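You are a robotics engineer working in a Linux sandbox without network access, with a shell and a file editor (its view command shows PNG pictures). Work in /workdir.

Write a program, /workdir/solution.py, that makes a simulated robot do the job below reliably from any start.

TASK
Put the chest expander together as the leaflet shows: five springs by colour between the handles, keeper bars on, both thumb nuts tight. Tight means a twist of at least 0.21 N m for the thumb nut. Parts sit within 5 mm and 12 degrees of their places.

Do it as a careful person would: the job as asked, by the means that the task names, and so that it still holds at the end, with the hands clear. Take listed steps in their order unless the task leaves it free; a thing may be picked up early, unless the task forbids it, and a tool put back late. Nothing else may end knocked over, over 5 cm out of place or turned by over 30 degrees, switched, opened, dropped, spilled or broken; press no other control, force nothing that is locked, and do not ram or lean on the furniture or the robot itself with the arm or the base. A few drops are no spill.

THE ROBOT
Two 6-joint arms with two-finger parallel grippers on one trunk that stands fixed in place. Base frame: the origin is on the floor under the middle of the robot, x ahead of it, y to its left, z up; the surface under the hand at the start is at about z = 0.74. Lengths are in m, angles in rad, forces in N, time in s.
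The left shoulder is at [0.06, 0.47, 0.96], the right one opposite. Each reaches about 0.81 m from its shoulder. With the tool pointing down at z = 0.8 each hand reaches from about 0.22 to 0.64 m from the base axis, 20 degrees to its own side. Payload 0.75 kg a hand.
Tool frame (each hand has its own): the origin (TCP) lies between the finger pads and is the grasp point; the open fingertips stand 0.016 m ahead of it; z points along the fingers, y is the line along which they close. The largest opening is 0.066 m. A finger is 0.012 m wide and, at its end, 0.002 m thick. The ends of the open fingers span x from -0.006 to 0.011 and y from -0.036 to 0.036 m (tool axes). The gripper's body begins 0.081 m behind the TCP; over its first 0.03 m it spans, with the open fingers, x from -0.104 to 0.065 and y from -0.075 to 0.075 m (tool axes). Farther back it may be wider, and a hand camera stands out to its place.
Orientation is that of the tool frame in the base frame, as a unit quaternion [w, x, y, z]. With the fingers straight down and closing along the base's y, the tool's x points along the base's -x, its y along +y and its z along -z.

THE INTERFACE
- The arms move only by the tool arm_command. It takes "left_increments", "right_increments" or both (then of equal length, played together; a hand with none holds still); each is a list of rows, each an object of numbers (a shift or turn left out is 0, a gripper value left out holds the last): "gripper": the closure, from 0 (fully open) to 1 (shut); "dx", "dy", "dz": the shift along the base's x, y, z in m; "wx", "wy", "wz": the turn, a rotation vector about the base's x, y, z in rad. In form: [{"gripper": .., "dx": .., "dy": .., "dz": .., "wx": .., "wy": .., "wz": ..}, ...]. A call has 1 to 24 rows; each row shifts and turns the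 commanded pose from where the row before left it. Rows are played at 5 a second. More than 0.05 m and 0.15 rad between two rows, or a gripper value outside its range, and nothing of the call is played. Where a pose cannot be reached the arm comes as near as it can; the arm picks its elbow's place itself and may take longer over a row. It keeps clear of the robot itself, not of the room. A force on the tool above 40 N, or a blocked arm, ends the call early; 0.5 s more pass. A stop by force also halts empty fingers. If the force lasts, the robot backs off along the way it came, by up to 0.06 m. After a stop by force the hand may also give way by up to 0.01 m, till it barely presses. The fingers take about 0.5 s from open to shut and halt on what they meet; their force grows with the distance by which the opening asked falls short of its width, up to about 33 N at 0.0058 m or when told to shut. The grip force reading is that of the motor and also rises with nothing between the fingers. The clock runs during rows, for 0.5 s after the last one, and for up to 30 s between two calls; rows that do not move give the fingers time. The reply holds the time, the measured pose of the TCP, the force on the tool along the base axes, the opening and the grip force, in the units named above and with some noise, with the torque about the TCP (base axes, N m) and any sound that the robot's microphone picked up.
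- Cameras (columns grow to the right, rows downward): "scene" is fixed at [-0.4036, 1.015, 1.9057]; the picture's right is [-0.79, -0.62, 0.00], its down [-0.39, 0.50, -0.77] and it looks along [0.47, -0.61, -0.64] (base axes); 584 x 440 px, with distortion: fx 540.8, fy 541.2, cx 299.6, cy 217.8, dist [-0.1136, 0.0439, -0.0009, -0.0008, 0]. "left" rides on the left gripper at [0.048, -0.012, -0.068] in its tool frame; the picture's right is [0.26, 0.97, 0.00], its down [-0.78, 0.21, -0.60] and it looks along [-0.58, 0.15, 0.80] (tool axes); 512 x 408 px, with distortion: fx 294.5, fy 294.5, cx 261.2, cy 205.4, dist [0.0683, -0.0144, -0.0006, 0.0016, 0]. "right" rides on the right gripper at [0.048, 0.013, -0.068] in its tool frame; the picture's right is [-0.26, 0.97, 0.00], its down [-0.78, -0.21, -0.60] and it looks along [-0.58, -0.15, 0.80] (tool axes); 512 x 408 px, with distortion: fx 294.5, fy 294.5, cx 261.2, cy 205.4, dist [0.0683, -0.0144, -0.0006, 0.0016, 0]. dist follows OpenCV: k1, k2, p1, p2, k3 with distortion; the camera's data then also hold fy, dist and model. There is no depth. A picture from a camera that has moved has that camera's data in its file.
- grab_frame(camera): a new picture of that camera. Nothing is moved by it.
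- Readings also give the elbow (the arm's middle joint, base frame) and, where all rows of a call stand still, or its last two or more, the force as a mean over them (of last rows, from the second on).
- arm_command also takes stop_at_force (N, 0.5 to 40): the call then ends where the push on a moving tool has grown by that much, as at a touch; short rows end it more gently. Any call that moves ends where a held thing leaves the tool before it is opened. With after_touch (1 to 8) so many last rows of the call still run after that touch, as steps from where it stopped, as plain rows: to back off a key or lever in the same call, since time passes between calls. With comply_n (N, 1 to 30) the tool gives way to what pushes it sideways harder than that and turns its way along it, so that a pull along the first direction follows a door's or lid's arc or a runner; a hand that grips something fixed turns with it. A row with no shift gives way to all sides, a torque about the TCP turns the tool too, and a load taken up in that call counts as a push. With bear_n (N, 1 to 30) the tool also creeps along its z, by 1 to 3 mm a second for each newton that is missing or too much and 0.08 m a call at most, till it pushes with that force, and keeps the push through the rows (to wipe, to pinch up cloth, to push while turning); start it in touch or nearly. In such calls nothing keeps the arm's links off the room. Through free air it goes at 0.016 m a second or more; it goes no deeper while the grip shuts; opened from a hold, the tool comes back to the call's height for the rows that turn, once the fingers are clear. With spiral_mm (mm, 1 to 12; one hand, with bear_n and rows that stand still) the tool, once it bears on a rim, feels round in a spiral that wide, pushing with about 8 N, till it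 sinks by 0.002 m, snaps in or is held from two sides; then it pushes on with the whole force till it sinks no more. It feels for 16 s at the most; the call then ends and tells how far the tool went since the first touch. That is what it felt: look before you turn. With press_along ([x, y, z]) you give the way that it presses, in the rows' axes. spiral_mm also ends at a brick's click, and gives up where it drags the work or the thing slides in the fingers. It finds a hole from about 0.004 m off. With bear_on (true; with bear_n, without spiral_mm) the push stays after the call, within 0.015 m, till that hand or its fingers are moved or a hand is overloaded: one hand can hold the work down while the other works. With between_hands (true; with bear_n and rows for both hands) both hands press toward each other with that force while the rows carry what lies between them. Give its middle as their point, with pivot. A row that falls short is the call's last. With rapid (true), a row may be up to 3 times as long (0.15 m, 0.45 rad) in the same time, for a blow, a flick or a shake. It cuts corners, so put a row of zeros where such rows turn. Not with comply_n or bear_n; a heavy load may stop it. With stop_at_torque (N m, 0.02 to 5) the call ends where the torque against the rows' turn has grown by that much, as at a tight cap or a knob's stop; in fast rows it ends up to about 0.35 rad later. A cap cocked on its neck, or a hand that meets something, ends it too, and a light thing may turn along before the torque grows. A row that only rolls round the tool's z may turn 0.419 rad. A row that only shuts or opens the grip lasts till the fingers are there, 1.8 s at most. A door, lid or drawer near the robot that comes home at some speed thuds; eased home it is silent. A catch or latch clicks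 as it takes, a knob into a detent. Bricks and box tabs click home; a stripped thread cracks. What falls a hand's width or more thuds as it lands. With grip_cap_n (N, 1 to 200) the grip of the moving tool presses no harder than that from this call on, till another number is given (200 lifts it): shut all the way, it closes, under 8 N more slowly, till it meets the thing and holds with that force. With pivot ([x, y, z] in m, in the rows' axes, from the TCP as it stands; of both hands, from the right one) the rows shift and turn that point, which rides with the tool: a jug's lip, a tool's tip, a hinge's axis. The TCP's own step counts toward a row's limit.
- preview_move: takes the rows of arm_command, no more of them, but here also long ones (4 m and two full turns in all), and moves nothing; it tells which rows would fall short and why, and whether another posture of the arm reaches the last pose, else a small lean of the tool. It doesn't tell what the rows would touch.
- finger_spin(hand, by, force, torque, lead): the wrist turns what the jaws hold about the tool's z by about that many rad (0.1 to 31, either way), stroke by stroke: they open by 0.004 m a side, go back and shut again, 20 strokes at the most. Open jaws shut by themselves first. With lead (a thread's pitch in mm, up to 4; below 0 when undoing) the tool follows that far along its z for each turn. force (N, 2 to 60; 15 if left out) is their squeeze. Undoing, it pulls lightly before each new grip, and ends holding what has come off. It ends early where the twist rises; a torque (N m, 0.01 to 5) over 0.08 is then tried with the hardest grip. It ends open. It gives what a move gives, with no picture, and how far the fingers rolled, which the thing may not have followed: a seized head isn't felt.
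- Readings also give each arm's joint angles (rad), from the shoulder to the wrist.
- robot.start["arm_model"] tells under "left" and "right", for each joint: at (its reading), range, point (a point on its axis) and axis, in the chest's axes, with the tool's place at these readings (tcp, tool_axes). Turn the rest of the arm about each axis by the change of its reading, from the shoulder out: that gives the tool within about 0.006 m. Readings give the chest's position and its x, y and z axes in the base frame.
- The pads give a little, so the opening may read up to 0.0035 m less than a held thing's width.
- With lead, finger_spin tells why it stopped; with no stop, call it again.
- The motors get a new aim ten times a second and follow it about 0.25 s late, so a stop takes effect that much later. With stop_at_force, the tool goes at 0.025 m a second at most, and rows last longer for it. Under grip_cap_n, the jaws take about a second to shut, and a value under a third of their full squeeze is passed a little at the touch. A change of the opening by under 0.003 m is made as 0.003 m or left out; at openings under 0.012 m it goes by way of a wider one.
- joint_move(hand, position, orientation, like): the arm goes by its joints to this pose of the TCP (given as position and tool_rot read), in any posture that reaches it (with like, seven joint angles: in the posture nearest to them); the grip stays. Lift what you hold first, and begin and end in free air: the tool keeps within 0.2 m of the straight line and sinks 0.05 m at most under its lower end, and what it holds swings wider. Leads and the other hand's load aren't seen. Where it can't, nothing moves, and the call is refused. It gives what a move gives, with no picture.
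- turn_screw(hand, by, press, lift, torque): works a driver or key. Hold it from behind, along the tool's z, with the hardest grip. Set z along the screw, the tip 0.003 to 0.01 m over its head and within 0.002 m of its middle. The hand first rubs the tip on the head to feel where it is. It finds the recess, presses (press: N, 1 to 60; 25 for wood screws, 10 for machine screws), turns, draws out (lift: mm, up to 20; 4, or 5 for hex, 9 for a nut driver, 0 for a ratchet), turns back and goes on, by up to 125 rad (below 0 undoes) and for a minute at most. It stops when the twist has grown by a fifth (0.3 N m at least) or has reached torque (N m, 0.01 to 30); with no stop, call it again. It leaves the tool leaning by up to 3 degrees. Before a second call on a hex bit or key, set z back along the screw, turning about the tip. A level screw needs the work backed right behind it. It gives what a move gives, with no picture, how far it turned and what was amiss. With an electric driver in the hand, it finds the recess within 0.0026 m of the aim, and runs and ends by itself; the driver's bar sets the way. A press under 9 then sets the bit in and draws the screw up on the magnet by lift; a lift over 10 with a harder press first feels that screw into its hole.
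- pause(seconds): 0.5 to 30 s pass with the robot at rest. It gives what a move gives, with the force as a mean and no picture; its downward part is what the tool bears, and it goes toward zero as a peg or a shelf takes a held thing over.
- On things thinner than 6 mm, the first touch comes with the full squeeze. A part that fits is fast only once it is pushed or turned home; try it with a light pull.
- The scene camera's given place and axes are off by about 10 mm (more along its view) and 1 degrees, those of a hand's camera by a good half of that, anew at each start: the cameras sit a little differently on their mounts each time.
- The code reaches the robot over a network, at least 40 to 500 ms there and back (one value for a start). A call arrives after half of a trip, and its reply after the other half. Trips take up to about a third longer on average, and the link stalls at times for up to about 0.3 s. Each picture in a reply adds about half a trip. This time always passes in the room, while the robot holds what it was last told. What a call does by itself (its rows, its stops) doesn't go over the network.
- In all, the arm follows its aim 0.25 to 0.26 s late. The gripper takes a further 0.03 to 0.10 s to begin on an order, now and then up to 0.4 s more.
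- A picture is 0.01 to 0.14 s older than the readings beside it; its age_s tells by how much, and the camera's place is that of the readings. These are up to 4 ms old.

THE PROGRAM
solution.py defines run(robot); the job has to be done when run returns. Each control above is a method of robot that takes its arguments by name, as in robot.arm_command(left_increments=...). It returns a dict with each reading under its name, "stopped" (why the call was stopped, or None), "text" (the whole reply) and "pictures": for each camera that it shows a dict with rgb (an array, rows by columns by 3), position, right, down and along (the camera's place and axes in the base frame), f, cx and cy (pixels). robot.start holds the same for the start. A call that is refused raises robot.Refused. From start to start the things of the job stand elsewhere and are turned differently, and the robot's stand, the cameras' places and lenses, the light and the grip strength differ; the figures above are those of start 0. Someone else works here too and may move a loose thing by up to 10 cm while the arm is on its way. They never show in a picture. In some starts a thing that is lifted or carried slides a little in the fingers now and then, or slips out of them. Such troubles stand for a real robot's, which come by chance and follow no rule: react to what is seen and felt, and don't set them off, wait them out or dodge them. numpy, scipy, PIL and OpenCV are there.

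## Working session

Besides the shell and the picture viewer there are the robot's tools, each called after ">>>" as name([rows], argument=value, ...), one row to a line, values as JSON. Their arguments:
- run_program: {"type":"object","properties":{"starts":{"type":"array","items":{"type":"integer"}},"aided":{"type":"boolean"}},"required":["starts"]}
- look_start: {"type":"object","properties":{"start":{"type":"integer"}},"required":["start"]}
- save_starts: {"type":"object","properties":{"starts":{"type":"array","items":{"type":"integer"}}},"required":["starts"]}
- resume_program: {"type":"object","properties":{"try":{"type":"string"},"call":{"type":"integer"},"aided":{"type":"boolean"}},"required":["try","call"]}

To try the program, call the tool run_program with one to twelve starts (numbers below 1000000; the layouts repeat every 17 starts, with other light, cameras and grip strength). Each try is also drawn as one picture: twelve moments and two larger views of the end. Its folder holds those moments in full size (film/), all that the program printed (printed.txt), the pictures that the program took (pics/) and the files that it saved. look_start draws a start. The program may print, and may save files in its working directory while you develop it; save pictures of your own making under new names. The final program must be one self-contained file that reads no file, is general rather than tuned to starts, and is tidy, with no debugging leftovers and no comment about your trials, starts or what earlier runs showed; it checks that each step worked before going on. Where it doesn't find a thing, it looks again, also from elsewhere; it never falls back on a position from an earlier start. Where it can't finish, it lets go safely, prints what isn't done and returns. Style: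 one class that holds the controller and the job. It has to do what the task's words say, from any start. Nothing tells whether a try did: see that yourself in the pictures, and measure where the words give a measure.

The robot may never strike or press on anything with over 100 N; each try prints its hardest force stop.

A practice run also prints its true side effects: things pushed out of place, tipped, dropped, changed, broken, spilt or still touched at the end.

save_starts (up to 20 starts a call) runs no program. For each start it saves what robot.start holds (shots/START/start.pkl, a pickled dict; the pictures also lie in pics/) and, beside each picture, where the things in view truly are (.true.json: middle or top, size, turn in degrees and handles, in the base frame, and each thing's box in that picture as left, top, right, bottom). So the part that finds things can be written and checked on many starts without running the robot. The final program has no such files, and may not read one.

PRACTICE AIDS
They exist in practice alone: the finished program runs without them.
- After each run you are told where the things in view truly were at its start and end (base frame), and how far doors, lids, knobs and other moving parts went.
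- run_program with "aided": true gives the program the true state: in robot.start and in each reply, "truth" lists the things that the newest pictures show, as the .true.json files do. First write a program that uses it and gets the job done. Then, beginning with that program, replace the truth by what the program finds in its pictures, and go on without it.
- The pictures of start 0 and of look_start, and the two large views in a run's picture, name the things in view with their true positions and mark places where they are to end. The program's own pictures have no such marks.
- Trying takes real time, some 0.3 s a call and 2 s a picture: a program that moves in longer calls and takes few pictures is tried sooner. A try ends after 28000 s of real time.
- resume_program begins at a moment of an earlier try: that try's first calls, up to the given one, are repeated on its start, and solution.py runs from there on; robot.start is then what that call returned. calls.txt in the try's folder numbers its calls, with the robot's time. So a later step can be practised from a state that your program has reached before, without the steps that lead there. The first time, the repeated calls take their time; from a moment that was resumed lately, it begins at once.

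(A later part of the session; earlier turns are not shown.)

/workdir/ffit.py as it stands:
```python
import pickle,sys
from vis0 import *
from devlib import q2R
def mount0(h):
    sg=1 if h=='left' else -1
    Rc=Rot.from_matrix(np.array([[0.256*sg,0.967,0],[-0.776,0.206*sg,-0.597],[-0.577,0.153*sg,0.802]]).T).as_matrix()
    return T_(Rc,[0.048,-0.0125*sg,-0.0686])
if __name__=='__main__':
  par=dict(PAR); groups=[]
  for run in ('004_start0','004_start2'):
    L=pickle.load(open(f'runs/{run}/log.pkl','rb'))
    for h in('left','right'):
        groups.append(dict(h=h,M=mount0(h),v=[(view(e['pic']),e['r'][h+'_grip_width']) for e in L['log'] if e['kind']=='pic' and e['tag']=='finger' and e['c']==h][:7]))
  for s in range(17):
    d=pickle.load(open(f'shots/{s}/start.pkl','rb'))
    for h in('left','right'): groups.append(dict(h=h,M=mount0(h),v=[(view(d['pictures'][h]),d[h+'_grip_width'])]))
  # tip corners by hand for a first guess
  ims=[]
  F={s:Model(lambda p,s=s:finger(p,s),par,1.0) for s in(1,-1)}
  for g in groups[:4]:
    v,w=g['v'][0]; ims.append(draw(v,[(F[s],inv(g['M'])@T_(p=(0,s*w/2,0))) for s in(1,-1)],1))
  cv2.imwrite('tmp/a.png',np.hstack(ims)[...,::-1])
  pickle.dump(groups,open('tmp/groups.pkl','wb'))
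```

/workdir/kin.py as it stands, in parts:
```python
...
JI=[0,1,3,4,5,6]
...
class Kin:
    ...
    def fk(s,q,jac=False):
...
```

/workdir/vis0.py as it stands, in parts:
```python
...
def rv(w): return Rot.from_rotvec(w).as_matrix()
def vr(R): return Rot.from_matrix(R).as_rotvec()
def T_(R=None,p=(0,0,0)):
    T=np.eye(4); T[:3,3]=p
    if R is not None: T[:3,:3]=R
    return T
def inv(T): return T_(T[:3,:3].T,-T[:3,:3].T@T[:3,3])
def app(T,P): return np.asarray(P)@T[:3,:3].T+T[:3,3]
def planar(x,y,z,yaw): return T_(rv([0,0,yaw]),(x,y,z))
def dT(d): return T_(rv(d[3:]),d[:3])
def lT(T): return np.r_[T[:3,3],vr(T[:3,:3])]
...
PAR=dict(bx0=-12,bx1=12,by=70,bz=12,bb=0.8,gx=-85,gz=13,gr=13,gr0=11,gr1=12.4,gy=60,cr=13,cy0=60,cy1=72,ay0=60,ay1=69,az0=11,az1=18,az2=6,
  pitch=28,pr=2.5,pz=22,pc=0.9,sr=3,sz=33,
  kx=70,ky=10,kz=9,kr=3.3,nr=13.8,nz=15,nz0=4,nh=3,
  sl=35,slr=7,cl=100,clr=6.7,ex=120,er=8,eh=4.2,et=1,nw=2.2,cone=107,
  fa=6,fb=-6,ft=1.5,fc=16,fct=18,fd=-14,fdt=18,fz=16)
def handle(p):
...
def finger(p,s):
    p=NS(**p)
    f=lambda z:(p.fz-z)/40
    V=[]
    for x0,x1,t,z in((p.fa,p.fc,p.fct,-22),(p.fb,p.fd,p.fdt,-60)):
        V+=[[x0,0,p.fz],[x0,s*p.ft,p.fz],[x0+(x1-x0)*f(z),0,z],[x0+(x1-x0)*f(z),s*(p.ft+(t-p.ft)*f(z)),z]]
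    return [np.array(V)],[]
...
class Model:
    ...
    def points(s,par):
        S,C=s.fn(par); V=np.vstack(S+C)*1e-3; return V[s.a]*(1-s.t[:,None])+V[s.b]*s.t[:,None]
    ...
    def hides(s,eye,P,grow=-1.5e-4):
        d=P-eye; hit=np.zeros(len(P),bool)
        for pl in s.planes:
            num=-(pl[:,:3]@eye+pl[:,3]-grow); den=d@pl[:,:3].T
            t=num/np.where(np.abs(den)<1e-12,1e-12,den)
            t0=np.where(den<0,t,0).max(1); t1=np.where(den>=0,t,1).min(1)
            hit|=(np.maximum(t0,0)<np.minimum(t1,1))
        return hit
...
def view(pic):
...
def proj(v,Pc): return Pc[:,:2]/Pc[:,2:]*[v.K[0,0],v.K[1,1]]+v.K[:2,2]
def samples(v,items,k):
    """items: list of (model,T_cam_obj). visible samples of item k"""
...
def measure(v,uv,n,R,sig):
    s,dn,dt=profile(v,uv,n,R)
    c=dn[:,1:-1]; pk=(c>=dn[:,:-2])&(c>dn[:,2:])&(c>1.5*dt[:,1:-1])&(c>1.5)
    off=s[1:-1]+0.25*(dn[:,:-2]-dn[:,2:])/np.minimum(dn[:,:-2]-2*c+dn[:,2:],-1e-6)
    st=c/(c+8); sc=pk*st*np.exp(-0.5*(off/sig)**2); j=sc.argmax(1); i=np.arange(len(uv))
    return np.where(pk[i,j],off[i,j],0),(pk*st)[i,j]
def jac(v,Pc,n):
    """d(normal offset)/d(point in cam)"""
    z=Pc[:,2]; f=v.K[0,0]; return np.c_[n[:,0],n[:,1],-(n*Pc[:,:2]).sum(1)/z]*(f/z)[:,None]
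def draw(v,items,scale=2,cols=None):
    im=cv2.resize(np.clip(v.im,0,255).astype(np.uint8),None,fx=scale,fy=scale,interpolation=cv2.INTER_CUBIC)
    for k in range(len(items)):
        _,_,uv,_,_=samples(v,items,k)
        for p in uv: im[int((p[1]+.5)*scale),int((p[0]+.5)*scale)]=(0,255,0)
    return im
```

View /workdir/tmp/a.png

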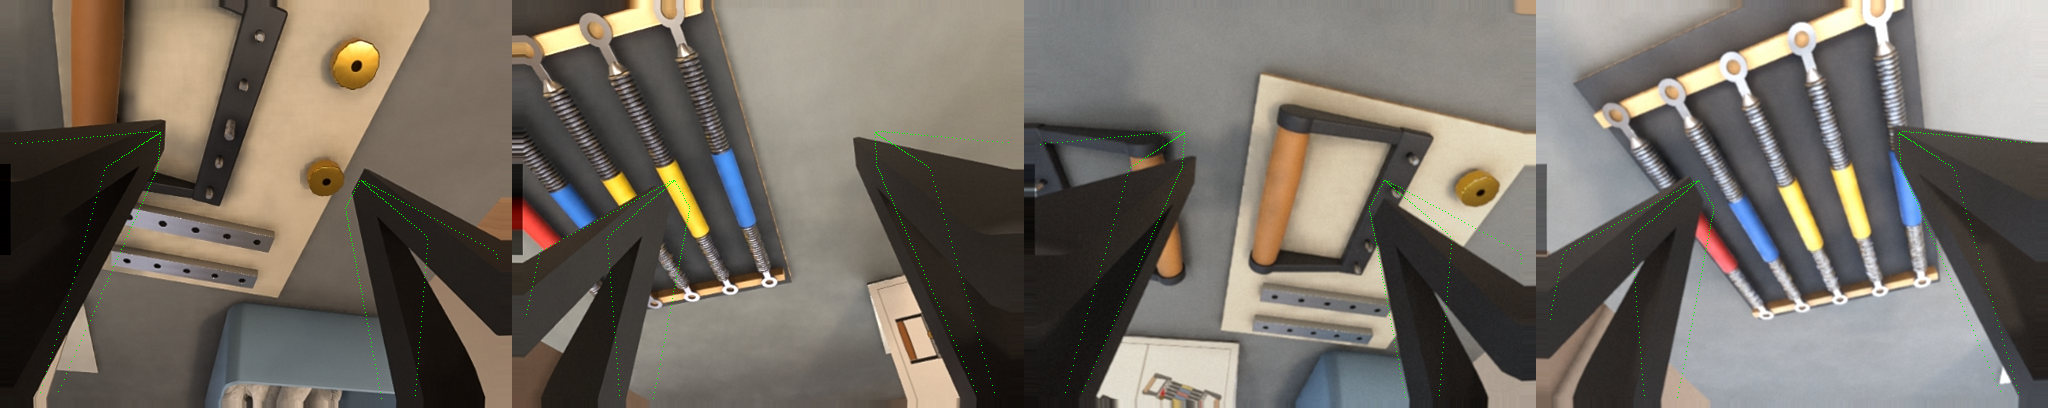

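```bash
cd /workdir; cat > ffit2.py <<'E'
import pickle,sys,itertools
from vis0 import *
from ffit import mount0
groups=pickle.load(open('tmp/groups.pkl','rb'))
par=dict(PAR); par.update(fc=14,fd=-16)
keys=['fa','fb','ft','fc','fct','fd']
def models(par):
    F={s:Model(lambda p,s=s:finger(p,s),par,1.0) for s in(1,-1)}
    for m in F.values():
        m.sharp[:]=False
        keep=(m.P[:,2]>-0.016)|((m.P[:,0]<-0.005)&(np.abs(m.P[:,1])<1e-4)&(m.P[:,2]>-0.04))
        m.n2[~keep]=m.n1[~keep]
    return F
def its(F,M,w): return [(F[s],inv(M)@T_(p=(0,s*w/2,0))) for s in(1,-1)]
F=models(par)
for g in groups:
    v,w=g['v'][0]; M0=mount0(g['h']); I=its(F,M0,w); S=[samples(v,I,k) for k in(0,1)]
    Pc=np.vstack([s[1] for s in S]); n=np.vstack([s[3] for s in S])
    lum=cv2.GaussianBlur(np.log(v.im.clip(0).mean(2)+15),(0,0),1.5); gx=cv2.Scharr(lum,-1,1,0)/32; gy=cv2.Scharr(lum,-1,0,1)/32
    best=(-1,)
    for d in itertools.product(np.arange(-14,14.1,1)*1e-3,np.arange(-14,14.1,1)*1e-3,np.arange(-12,12.1,3)*1e-3):
        uv=proj(v,Pc-M0[:3,:3].T@d).round().astype(int); uv=uv.clip(0,[511,407])
        sc=np.minimum(np.abs(gx[uv[:,1],uv[:,0]]*n[:,0]+gy[uv[:,1],uv[:,0]]*n[:,1]),0.12).mean()
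        if sc>best[0]: best=(sc,d)
    g['M']=T_(p=best[1])@M0
for it,(R,sig) in enumerate([(8,6),(8,5),(6,4),(5,3),(4,2),(3,1.5),(3,1),(2,1),(2,1),(2,.7),(2,.7)]):
    F=models(par); dP={s:[(F[s].points({**par,k:par[k]+.01})-F[s].P)/.01 for k in keys] for s in F}
    N=len(keys)+6*len(groups); H=np.zeros((N,N)); b=np.zeros(N); rs=[]
    for gi,g in enumerate(groups):
        ix=np.r_[np.arange(len(keys)),len(keys)+6*gi+np.arange(6)]
        for v,w in g['v']:
            I=its(F,g['M'],w)
            for k,s in enumerate((1,-1)):
                idx,Pc,uv,n,L=samples(v,I,k)
                if len(idx)==0: continue
                r,st=measure(v,uv,n,R,sig); Jp=jac(v,Pc,n); Rm=I[k][1][:3,:3]
                J=np.c_[np.array([(Jp*(d[idx]@Rm.T)).sum(1) for d in dP[s]]).T,-Jp,-np.cross(Pc,Jp)]
                W=st*np.minimum(L/3,1)/(1+(r/(sig*.6))**2)**2/0.5**2
                H[np.ix_(ix,ix)]+=J.T@(J*W[:,None]); b[ix]+=J.T@(W*r); rs+=list(r[st>.3])
        e=lT(inv(mount0(g['h']))@g['M']); W=1/np.r_[[.005]*3,[.008]*3]**2; j=ix[len(keys):]
        H[j,j]+=W; b[j]-=W*e
    H[np.arange(len(keys)),np.arange(len(keys))]+=1
    x=np.linalg.solve(H,b)
    for i,k in enumerate(keys): par[k]+=x[i]
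    for gi,g in enumerate(groups): g['M']=g['M']@dT(x[len(keys)+6*gi:][:6])
    print(it,np.median(np.abs(rs)).round(3),{k:round(float(par[k]),2) for k in keys})
E=np.array([np.r_[(g['M'][:3,3]-mount0(g['h'])[:3,3])*1e3,np.degrees(vr(g['M'][:3,:3]@mount0(g['h'])[:3,:3].T))] for g in groups])
np.set_printoptions(suppress=True,linewidth=200); print(E.round(1)[:12]); print(E[4:].mean(0).round(2),E[4:].std(0).round(2))
F=models(par); ims=[draw(g['v'][j][0],its(F,g['M'],g['v'][j][1]),1) for j in(0,3,6) for g in groups[:4]]
cv2.imwrite('tmp/a.png',np.vstack([np.hstack(ims[i:i+4]) for i in(0,4,8)])[...,::-1])
pickle.dump([g['M'] for g in groups],open('tmp/mounts.pkl','wb'))
E
time python3 ffit2.py
```

```text
0 1.717 {'fa': 6.47, 'fb': -5.07, 'ft': 1.74, 'fc': 14.95, 'fct': 17.52, 'fd': -13.84}
1 0.808 {'fa': 6.68, 'fb': -4.05, 'ft': 1.76, 'fc': 15.24, 'fct': 17.29, 'fd': -12.33}
2 0.641 {'fa': 6.78, 'fb': -3.4, 'ft': 1.59, 'fc': 15.44, 'fct': 16.91, 'fd': -11.3}
3 0.497 {'fa': 6.94, 'fb': -3.06, 'ft': 1.46, 'fc': 15.65, 'fct': 16.65, 'fd': -10.69}
4 0.386 {'fa': 7.12, 'fb': -2.86, 'ft': 1.39, 'fc': 15.79, 'fct': 16.66, 'fd': -10.32}
5 0.299 {'fa': 7.25, 'fb': -2.73, 'ft': 1.38, 'fc': 15.92, 'fct': 16.65, 'fd': -10.09}
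6 0.262 {'fa': 7.36, 'fb': -2.63, 'ft': 1.38, 'fc': 16.01, 'fct': 16.69, 'fd': -9.96}
7 0.207 {'fa': 7.43, 'fb': -2.56, 'ft': 1.38, 'fc': 16.08, 'fct': 16.7, 'fd': -9.86}
8 0.196 {'fa': 7.47, 'fb': -2.51, 'ft': 1.39, 'fc': 16.13, 'fct': 16.72, 'fd': -9.79}
9 0.191 {'fa': 7.52, 'fb': -2.47, 'ft': 1.38, 'fc': 16.16, 'fct': 16.76, 'fd': -9.75}
10 0.184 {'fa': 7.55, 'fb': -2.44, 'ft': 1.37, 'fc': 16.19, 'fct': 16.79, 'fd': -9.72}
[[-2.   1.1 -3.6  0.8  0.4  0.7]
 [ 2.3  3.4  2.5 -1.4 -0.9 -0.9]
 [ 7.8 -3.1 -2.4  0.2  1.1  0.6]
 [-0.7 -0.3  0.6 -1.  -0.3 -0.5]
 [-1.8  3.  -3.   1.4  0.3  1.2]
 [ 3.1  4.  -0.  -1.2 -0.8 -0.8]
 [ 1.2  4.8  4.3  2.1  0.4  0.7]
 [-3.  -1.3 -7.9 -1.7 -0.2 -0.4]
 [ 8.4 -1.1 -1.6  0.7  0.6  1.3]
 [-0.3 -1.2  0.5 -1.4 -0.4 -0.7]
 [-4.2  2.9 -4.7  1.2 -0.3  0.4]
 [-4.3 -1.9 -0.3 -1.4 -0.5 -1.2]]
[-0.27  0.13 -2.63  0.14 -0.04  0.1 ] [4.56 5.41 6.41 1.34 0.46 0.84]
real	0m9.809s
user	0m9.591s
sys	0m0.396s
```

View /workdir/tmp/a.png

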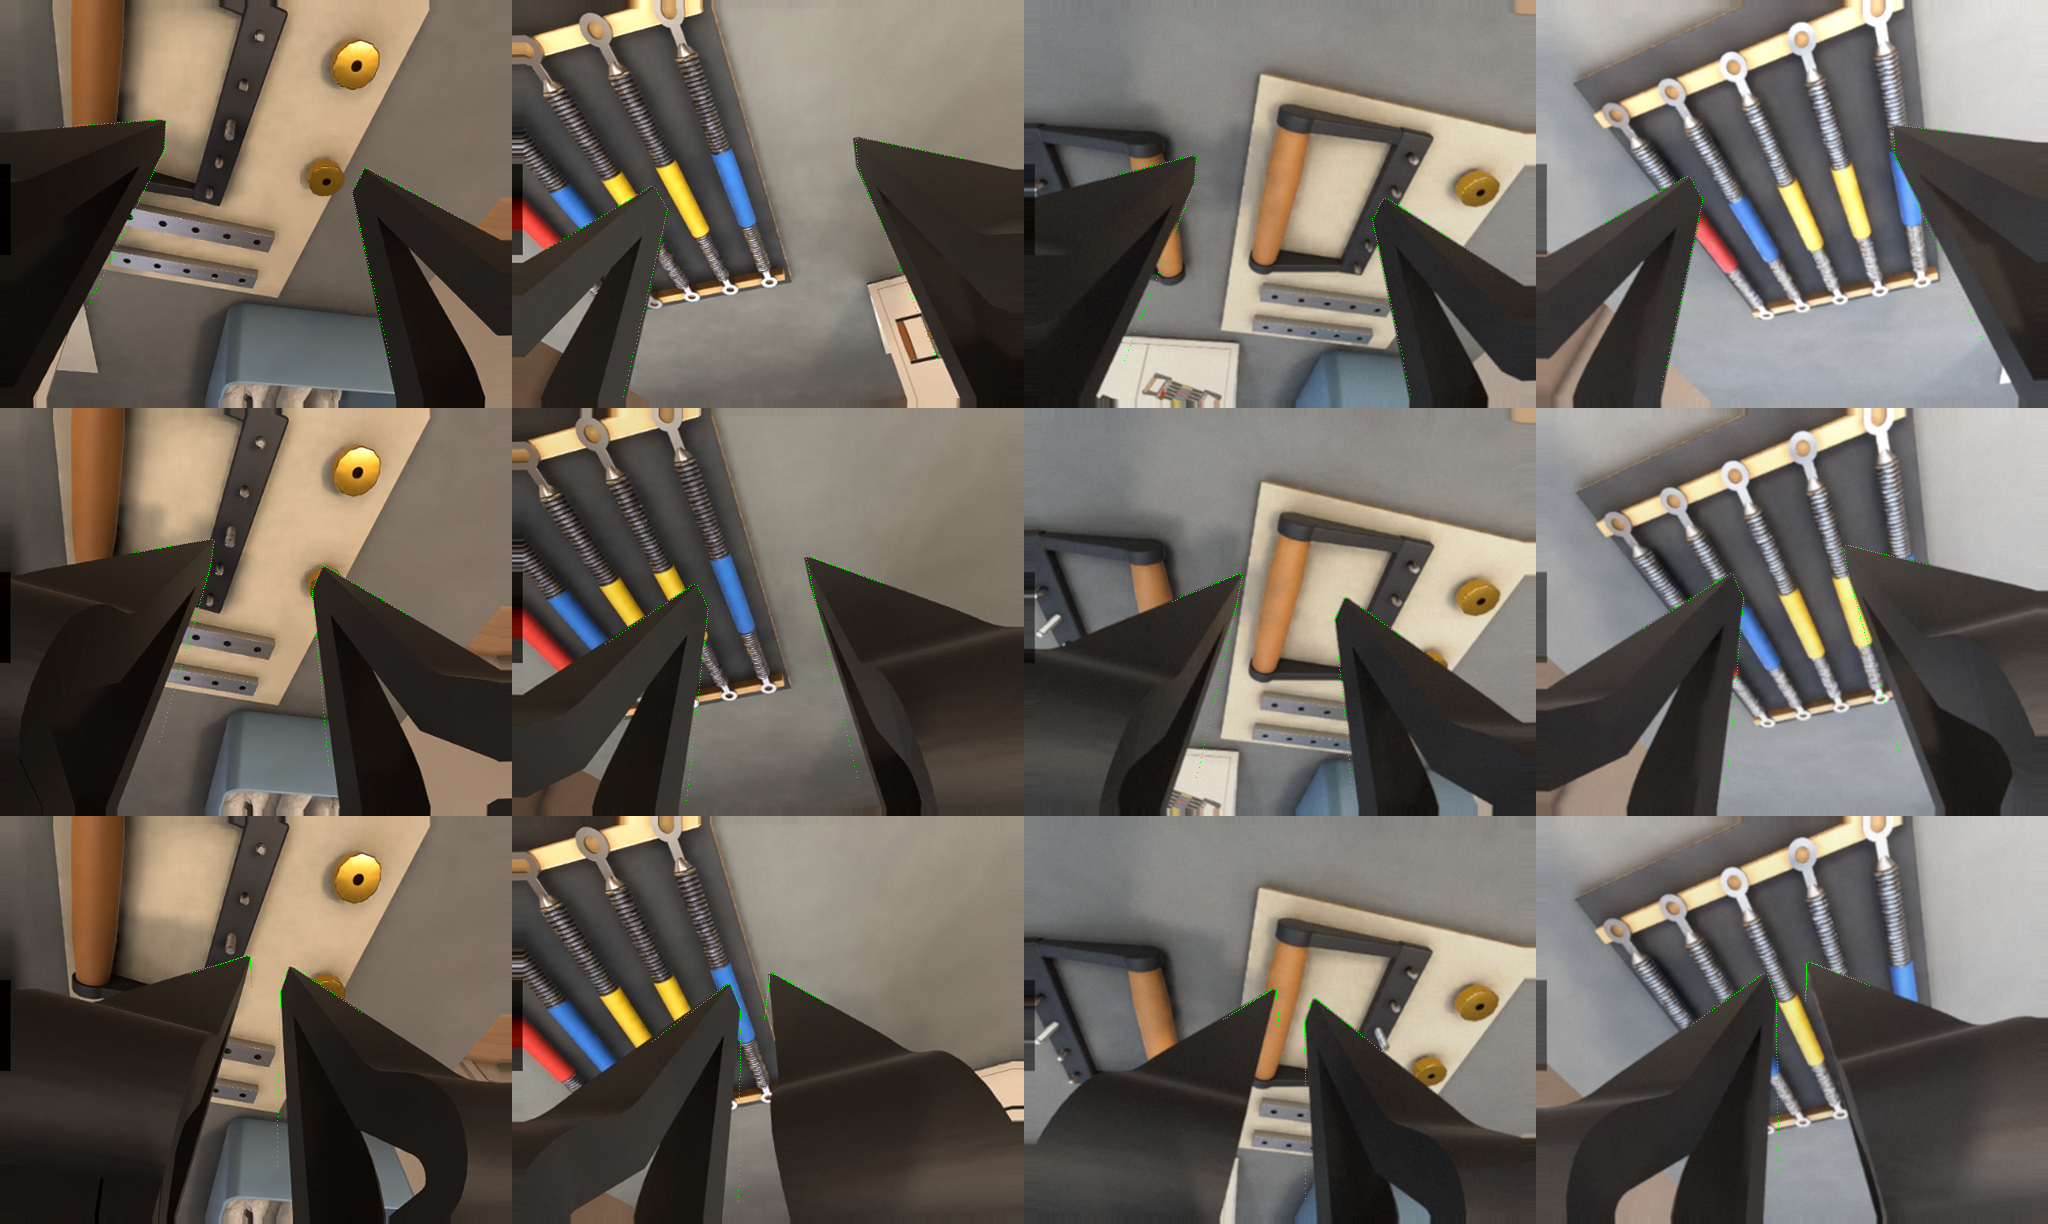

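```bash
cd /workdir; python3 - <<'E'
import re
s=open('vis0.py').read()
s=s.replace("""    for x0,x1,t,z in((p.fa,p.fc,p.fct,-22),(p.fb,p.fd,p.fdt,-60)):
        V+=[[x0,0,p.fz],[x0,s*p.ft,p.fz],[x0+(x1-x0)*f(z),0,z],[x0+(x1-x0)*f(z),s*(p.ft+(t-p.ft)*f(z)),z]]""",
"""    for x0,x1,t,z,sl in((p.fa,p.fc,p.fct,-22,p.fsa),(p.fb,p.fd,p.fdt,-60,p.fsa)):
        V+=[[x0,s*p.fy,p.fz],[x0,s*p.ft,p.fz],[x0+(x1-x0)*f(z),s*(p.fy+sl*f(z)),z],[x0+(x1-x0)*f(z),s*(p.ft+(t-p.ft)*f(z)),z]]""")
s=s.replace("fdt=18,fz=16)","fdt=18,fz=16,fy=0,fsa=2)")
open('vis0.py','w').write(s)
s=open('ffit2.py').read()
s=s.replace("keys=['fa','fb','ft','fc','fct','fd']","keys=['fa','fb','ft','fc','fct','fd','fy','fsa']; par.update(fa=7,fb=-4,fc=16,fd=-14,fct=17)")
s=s.replace("((m.P[:,0]<-0.005)&(np.abs(m.P[:,1])<1e-4)&(m.P[:,2]>-0.04))","((m.P[:,0]<-0.002)&(np.abs(m.P[:,1])<6e-3)&(m.P[:,2]>-0.04))")
s=s.replace("(2,.7),(2,.7)]","(2,.7),(2,.7)]+[(2,1)]*14")
s=s.replace("    print(it,","    if it%4==0: print(it,")
s=s.replace("H[np.arange(len(keys)),np.arange(len(keys))]+=1","H[np.arange(len(keys)),np.arange(len(keys))]+=.1")
open('ffit2.py','w').write(s)
E
time python3 ffit2.py; python3 -c "
import cv2;a=cv2.imread('tmp/a.png');cv2.imwrite('tmp/a.png',a[:,:1536])"
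```

```text
0 1.146 {'fa': 8.46, 'fb': -1.66, 'ft': 1.58, 'fc': 16.72, 'fct': 18.53, 'fd': -14.51, 'fy': -0.0, 'fsa': 3.25}
4 0.097 {'fa': 8.89, 'fb': -1.11, 'ft': 1.7, 'fc': 16.7, 'fct': 19.57, 'fd': -15.61, 'fy': -0.0, 'fsa': 4.02}
8 0.089 {'fa': 8.87, 'fb': -1.12, 'ft': 1.7, 'fc': 16.69, 'fct': 19.58, 'fd': -15.64, 'fy': -0.02, 'fsa': 4.03}
12 0.088 {'fa': 8.87, 'fb': -1.12, 'ft': 1.7, 'fc': 16.69, 'fct': 19.58, 'fd': -15.64, 'fy': -0.02, 'fsa': 4.03}
16 0.088 {'fa': 8.87, 'fb': -1.12, 'ft': 1.7, 'fc': 16.69, 'fct': 19.58, 'fd': -15.64, 'fy': -0.02, 'fsa': 4.03}
20 0.089 {'fa': 8.87, 'fb': -1.12, 'ft': 1.7, 'fc': 16.69, 'fct': 19.58, 'fd': -15.64, 'fy': -0.02, 'fsa': 4.03}
24 0.089 {'fa': 8.87, 'fb': -1.12, 'ft': 1.7, 'fc': 16.69, 'fct': 19.58, 'fd': -15.64, 'fy': -0.02, 'fsa': 4.03}
[[-0.6 -0.4 -3.1  0.1  0.3  0.4]
 [ 3.4  8.1  1.6  0.7 -0.6  0.4]
 [ 9.8 -4.  -1.5 -0.3  0.6  0.5]
 [ 0.5  2.1  0.9  0.1 -0.2  0.2]
 [-0.5 -0.5 -3.   0.   0.3  0.4]
 [ 3.4  8.1  1.6  0.7 -0.6  0.4]
 [ 3.2  1.   5.2  0.4 -0.4 -0.4]
 [-2.1  2.6 -9.3 -0.3  0.2  0.4]
 [ 9.7 -4.1 -1.2 -0.4  0.6  0.4]
 [ 0.4  2.   1.1  0.1 -0.2  0.1]
 [-3.5  0.  -4.4 -0.1  0.  -0.2]
 [-3.8  1.6  0.4  0.2 -0.1 -0.4]]
[-0.38  0.26  0.48  0.06  0.01  0.1 ] [4.66 3.81 6.32 0.31 0.36 0.38]
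real	0m10.476s
user	0m10.298s
sys	0m0.372s
```

View /workdir/tmp/a.png

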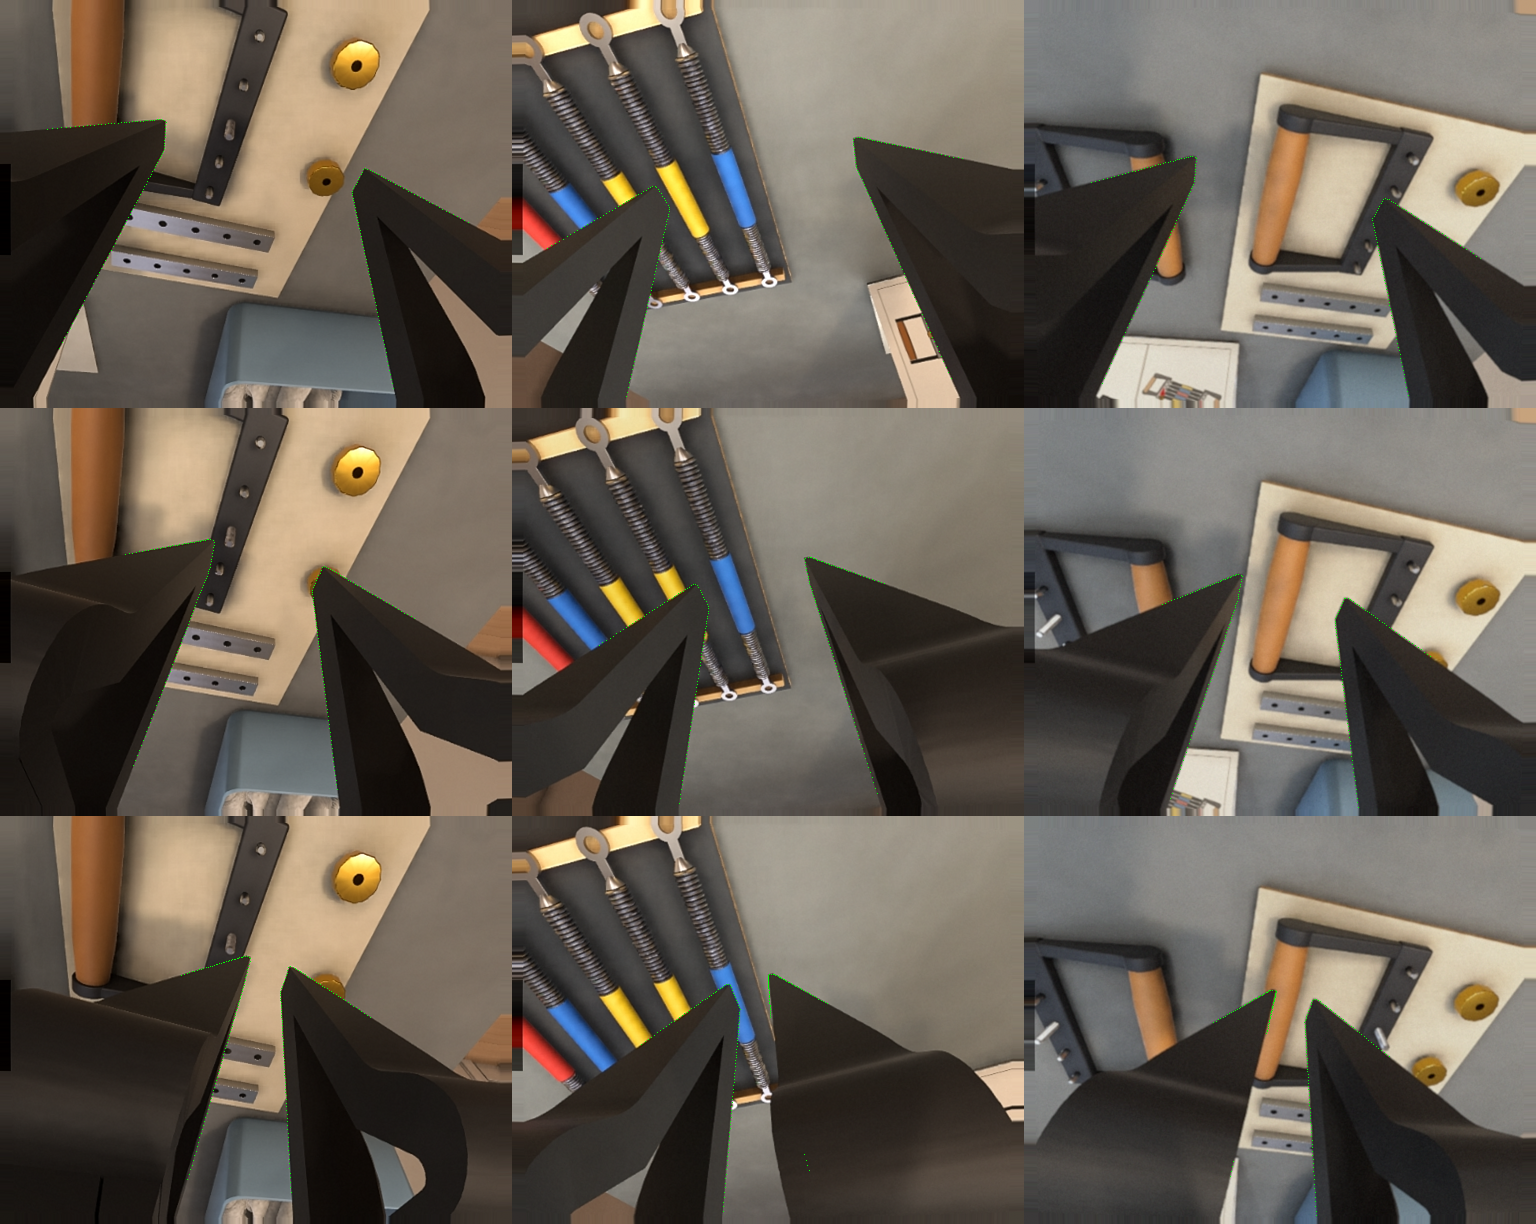

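```bash
cd /workdir; sed -i 's/fa=6,fb=-6,ft=1.5,fc=16,fct=18,fd=-14,fdt=18,fz=16,fy=0,fsa=2/fa=8.87,fb=-1.12,ft=1.7,fc=16.69,fct=19.58,fd=-15.64,fdt=18,fz=16,fy=0,fsa=4.03/' vis0.py
cat >> vis0.py <<'E'
def fingermask(p,s):
    S,_=finger(p,s)
    S.append(np.array([[x,s*y,z] for x0,x1,y0,y1,z in((-14,16,3.5,19,-19),(-22,29,5,27,-33),(-30,34,7,34,-50),(-40,34,9,42,-80)) for x in(x0,x1) for y in(y0,y1)],float))
    return S,[]
FM={s:Model(lambda p,s=s:fingermask(p,s),PAR,10) for s in(1,-1)}
def maskfingers(v,M,w):
    h,wd=v.ok.shape; u,vv=np.meshgrid(np.arange(0,wd,2)+.5,np.arange(0,h,2)+.5)
    P=np.c_[(u.ravel()-v.K[0,2])/v.K[0,0],(vv.ravel()-v.K[1,2])/v.K[1,1],np.ones(u.size)]; hit=np.zeros(u.size,bool)
    for s in(1,-1):
        T=T_(p=(0,-s*w/2,0))@M; hit|=FM[s].hides(T[:3,3],app(T,P),grow=6e-4)
    v.ok=v.ok&~cv2.resize(hit.reshape(u.shape).astype(np.uint8),(wd,h),interpolation=cv2.INTER_NEAREST).astype(bool)
E
cat > ba_init.py <<'E'
import pickle,sys,itertools
from vis0 import *
from ffit import mount0
from kin import Kin,JI
mounts=pickle.load(open('tmp/mounts.pkl','rb'))
FN=dict(handle=handle,keeper=keeper,nut=nut,spring=spring,board=boardm)
MD={k:Model(f,PAR,3) for k,f in FN.items()}
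def objects(truth):
    O=[]
    for t in truth:
        n=t['name']; c=t['centre']; y=np.radians(t.get('yaw',0))
        if 'handle' in n: O.append(['handle',planar(c[0],c[1],t['foot_top_z'][0],y)@T_(p=(0.043,0,0))])
        elif 'keeper' in n: O.append(['keeper',planar(c[0],c[1],0.748,y)])
        elif 'nut' in n: O.append(['nut',planar(c[0],c[1],0.748,y)])
        elif n.endswith('spring'): O.append(['spring',planar(c[0],c[1],0.759,y)])
        elif 'parts board' in n: O.append(['board',planar(c[0],c[1],0.74,y)])
    return O
def coarse(v,O,T):
    I=[(MD[n],inv(T)@P) for n,P in O]; S=[samples(v,I,k) for k in range(len(I))]
    Pc=np.vstack([s[1] for s in S]); n=np.vstack([s[3] for s in S]); L=np.concatenate([s[4] for s in S])
    sel=np.random.default_rng(0).choice(len(L),500,p=L/L.sum()); Pc,n=Pc[sel],n[sel]
    nb=8; maps=[]
    for b in range(nb):
        a=b*np.pi/nb; dn=np.linalg.norm(v.gx*np.cos(a)+v.gy*np.sin(a),axis=2); dt=np.linalg.norm(-v.gx*np.sin(a)+v.gy*np.cos(a),axis=2)
        m=np.maximum(dn-dt,0); m=(m/(m+8)).astype(np.float32)*v.ok; maps.append(cv2.GaussianBlur(m,(0,0),2)-cv2.GaussianBlur(m,(0,0),8))
    maps=np.pad(np.array(maps),((0,0),(80,80),(80,80))); bi=np.round(np.arctan2(n[:,1],n[:,0])/np.pi*nb).astype(int)%nb
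    best=(-1,)
    for roll in np.radians(np.arange(-6,6.1,1.5)):
      for dz in(-.012,0,.012):
        for ax in np.radians(np.arange(-6,6.1,3)):
          for ay in np.radians(np.arange(-6,6.1,3)):
            D=T_(rv([ax,ay,roll]),(0,0,dz)); uv=proj(v,app(D,Pc)); 
            o=np.array(list(itertools.product(range(-8,9,2),repeat=2))); U=(uv[None]+o[:,None]+80).round().astype(int).clip(0,[511+160,407+160])
            sc=maps[bi[None],U[...,1],U[...,0]].mean(1); j=sc.argmax()
            if sc[j]>best[0]: best=(sc[j],T_(rv([-o[j,1]/310,o[j,0]/310,0]))@D)
    return T@inv(best[1]),best[0]
if __name__=='__main__':
  out=[]
  for ri,run in enumerate(('004_start0','004_start2')):
    L=pickle.load(open(f'runs/{run}/log.pkl','rb')); O=objects(L['start']['truth']); V=[]
    for e in L['log']:
        if e['kind']=='move': qc=e['qc']
        if e['kind']!='pic' or e['tag']=='finger': continue
        h=e['c']; M=mounts[2*ri+(h=='right')]; v=view(e['pic']); maskfingers(v,M,e['r'][h+'_grip_width'])
        q=np.array(e['r'][h+'_joint angles'])[JI]; p,R=Kin(L['start'],h).fk(q)
        T,sc=coarse(v,O,T_(R,p)@M); V.append(dict(pic=e['pic'],ok=v.ok,h=h,M=M,q=q,qc=qc,T=T,T0=T_(R,p)@M,sc=sc,tag=e['tag']))
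    out.append(dict(O=O,O0=[P.copy() for n,P in O],V=V,start={k:v for k,v in L['start'].items() if k!='pictures'}))
  pickle.dump(out,open('tmp/ba0.pkl','wb'))
E
time python3 ba_init.py
cat > ba_show.py <<'E'
import pickle,sys
from vis0 import *
from ba_init import FN
B=pickle.load(open(sys.argv[1],'rb')); par=B[0].get('par',PAR); MD={k:Model(f,par,1.5) for k,f in FN.items()}
ims=[]; sc=int(sys.argv[2])
for a in sys.argv[3:]:
    r,i=map(int,a.split(':')); e=B[r]['V'][i]; v=view(e['pic']); v.ok=e['ok']; v.im=v.im*(0.6+0.4*v.ok[...,None])
    ims.append(draw(v,[(MD[n],inv(e['T'])@P) for n,P in B[r]['O']],sc)[:int(330*sc)])
c=4//sc
cv2.imwrite('tmp/a.png',np.vstack([np.hstack(ims[i:i+c]) for i in range(0,len(ims),c)])[...,::-1])
E
python3 ba_show.py tmp/ba0.pkl 1 0:0 0:5 0:16 0:31 1:2 1:14 1:29 1:40 0:55 0:70 1:60 1:85
```

```text
real	2m38.579s
user	3m3.571s
sys	0m2.272s
```

View /workdir/tmp/a.png

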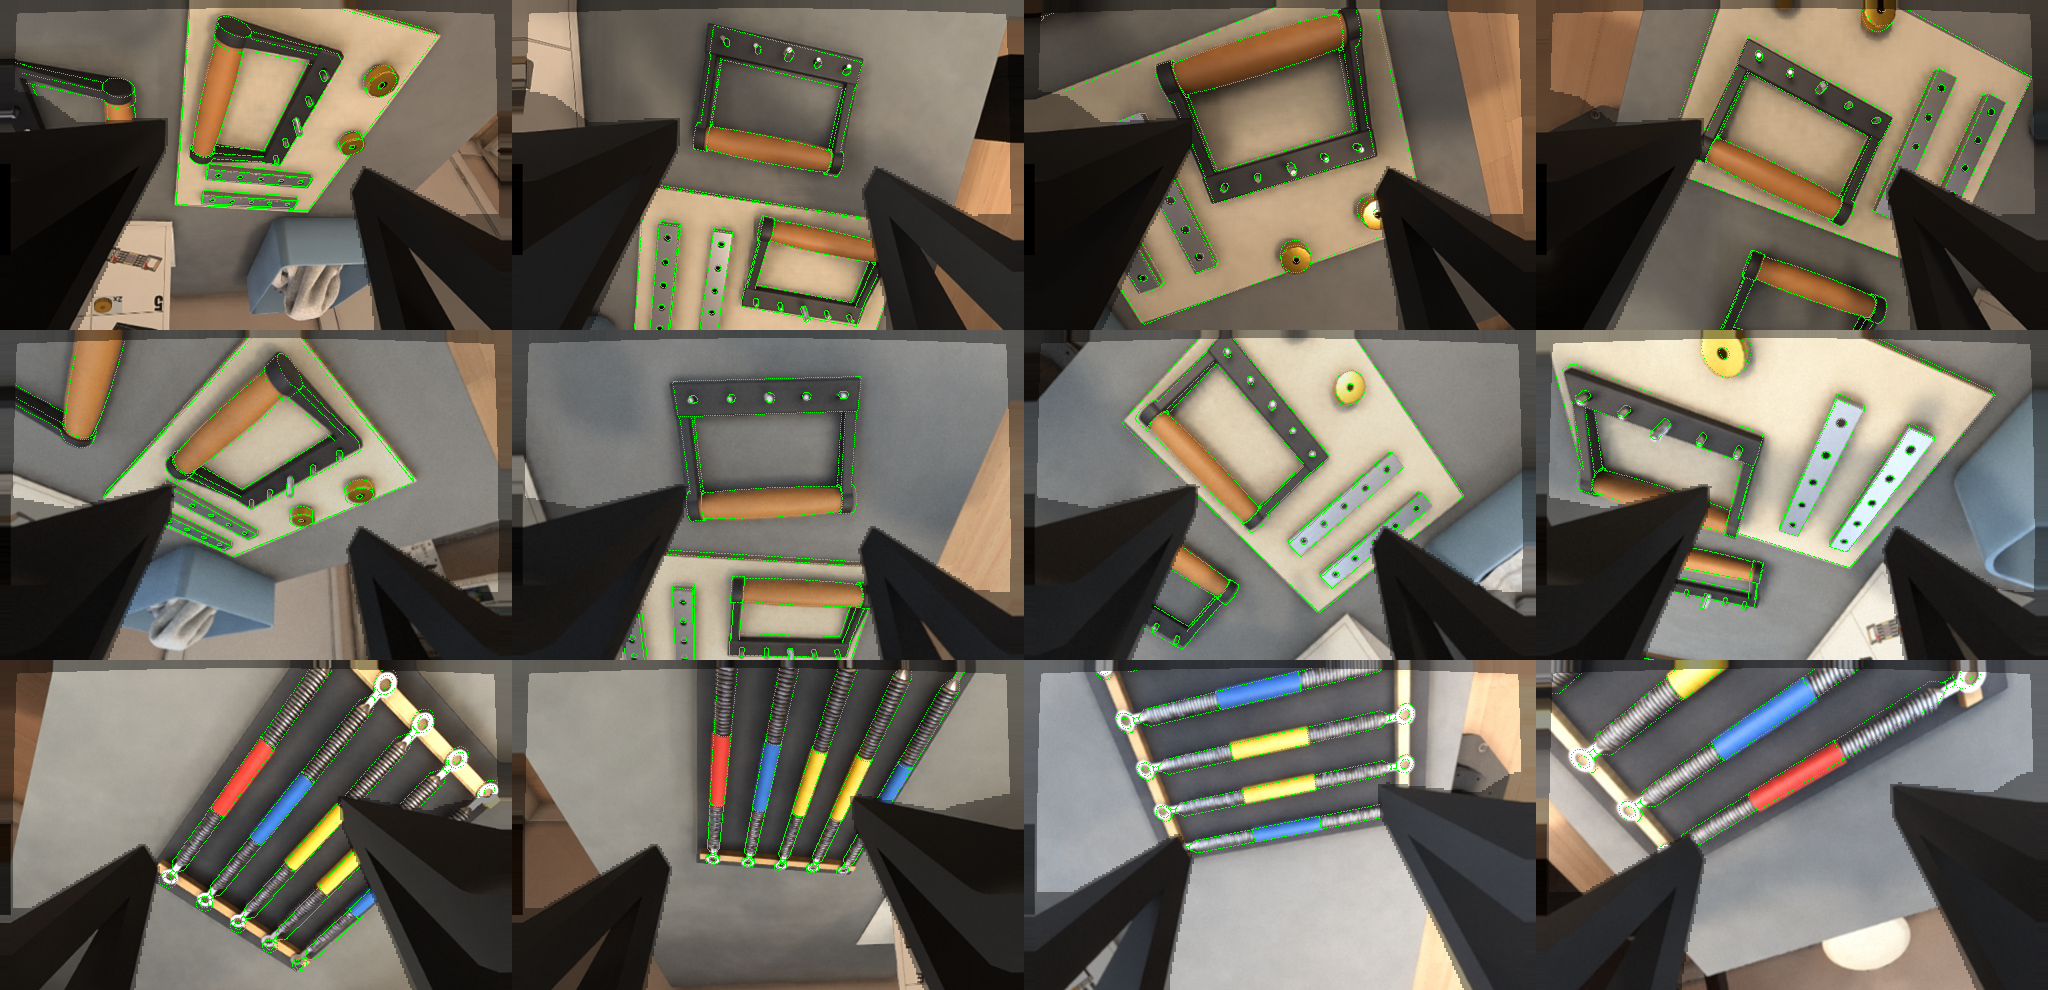

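```bash
cd /workdir; cat > ba.py <<'E'
import pickle,sys,os
from vis0 import *
from ba_init import FN
B=pickle.load(open(sys.argv[1],'rb')); par=dict(B[0].get('par',PAR))
KEYS=dict(handle='bx0 bx1 by bz gx gz gr gr0 gr1 cr cy0 cy1 ay0 ay1 az0 az1 az2 pitch pr pz sr sz'.split(),keeper='ky kz kr pitch'.split(),nut='nr nz nz0 nh'.split(),spring='sl slr cl clr er eh et nw cone'.split(),board=[])
keys=sorted(set(sum(KEYS.values(),[])))
for S in B:
    for e in S['V']:
        v=view(e['pic']); v.ok=e['ok']; v.im=None; e['v']=v
for it,(R,sig) in enumerate(eval(sys.argv[3])):
    MD={k:Model(f,par,3) for k,f in FN.items()}
    dP={n:[(MD[n].points({**par,k:par[k]+.01})-MD[n].P)/.01 for k in KEYS[n]] for n in MD}
    N=len(keys)
    for S in B: S['o']=N; N+=3*len(S['O']); S['c']=N; N+=6*len(S['V'])
    H=np.zeros((N,N)); b=np.zeros(N); rs=[]
    for S in B:
        for vi,e in enumerate(S['V']):
            v=e['v']; I=[(MD[n],inv(e['T'])@P) for n,P in S['O']]; er=[]
            for k,(nm,P) in enumerate(S['O']):
                idx,Pc,uv,n,L=samples(v,I,k)
                if len(idx)==0: continue
                r,st=measure(v,uv,n,R,sig); Jp=jac(v,Pc,n); Jo=Jp@I[k][1][:3,:3]; Po=MD[nm].P[idx]
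                J=np.c_[np.array([(Jo*d[idx]).sum(1) for d in dP[nm]]).reshape(-1,len(idx)).T,Jo[:,:2],np.cross(Po,Jo)[:,2],-Jp,-np.cross(Pc,Jp)]
                ix=np.r_[[keys.index(q) for q in KEYS[nm]],S['o']+3*k+np.arange(3),S['c']+6*vi+np.arange(6)].astype(int)
                W=st*np.minimum(L/4,1)/(1+(r/(sig*.6))**2)**2/0.6**2
                H[np.ix_(ix,ix)]+=J.T@(J*W[:,None]); b[ix]+=J.T@(W*r); er+=list(r[st>.4])
            j=S['c']+6*vi+np.arange(6); e['H']=H[np.ix_(j,j)].copy(); e['res']=np.median(np.abs(er)) if er else 9; rs+=er
            H[j,j]+=1/np.r_[[.01]*3,[.05]*3]**2
        for k,(nm,P) in enumerate(S['O']):
            d=lT(inv(S['O0'][k])@P)[[0,1,5]]; W=1/np.array([.0005,.0005,.008])**2*(1 if nm!='handle' else .1); j=S['o']+3*k+np.arange(3); H[j,j]+=W*30; b[j]-=W*d*30
    H[np.arange(len(keys)),np.arange(len(keys))]+=1
    x=np.linalg.solve(H,b)
    for i,k in enumerate(keys): par[k]+=x[i]
    for S in B:
        for k,o in enumerate(S['O']): d=x[S['o']+3*k:][:3]; o[1]=o[1]@planar(d[0],d[1],0,d[2])
        for vi,e in enumerate(S['V']): e['T']=e['T']@dT(x[S['c']+6*vi:][:6])
    print(it,np.median(np.abs(rs)).round(3),flush=True)
print({k:round(float(par[k]),2) for k in keys})
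print([round(e['res'],2) for S in B for e in S['V'] if e['res']>.4])
B[0]['par']=par
for S in B:
    for e in S['V']: del e['v']
pickle.dump(B,open(sys.argv[2],'wb'))
E
export OMP_NUM_THREADS=1 OPENBLAS_NUM_THREADS=1; time python3 ba.py tmp/ba0.pkl tmp/ba1.pkl "[(5,3),(4,2.5),(4,2),(3,1.5),(3,1.5),(3,1.2),(2,1),(2,1),(2,1)]"; python3 ba_show.py tmp/ba1.pkl 2 0:16 1:40 0:55 1:85
```

```text
0 1.032
1 0.59
2 0.388
3 0.291
4 0.253
5 0.234
6 0.208
7 0.203
8 0.2
{'ay0': 61.41, 'ay1': 70.61, 'az0': 9.67, 'az1': 22.35, 'az2': 1.11, 'bx0': -11.56, 'bx1': 11.65, 'by': 71.72, 'bz': 9.97, 'cl': 96.35, 'clr': 6.43, 'cone': 103.37, 'cr': 12.73, 'cy0': 60.9, 'cy1': 70.98, 'eh': 3.98, 'er': 8.1, 'et': 0.39, 'gr': 12.87, 'gr0': 10.48, 'gr1': 12.55, 'gx': -85.15, 'gz': 13.25, 'kr': 3.32, 'ky': 10.04, 'kz': 8.95, 'nh': 2.96, 'nr': 13.64, 'nw': 3.12, 'nz': 14.81, 'nz0': 4.82, 'pitch': 28.06, 'pr': 2.63, 'pz': 21.82, 'sl': 34.99, 'slr': 7.5, 'sr': 2.75, 'sz': 33.03}
[np.float64(0.46), np.float64(0.53), np.float64(0.62), np.float64(0.54), np.float64(0.68), np.float64(0.55), np.float64(0.51), np.float64(0.48), np.float64(0.41)]
real	1m1.279s
user	1m0.619s
sys	0m1.101s
```

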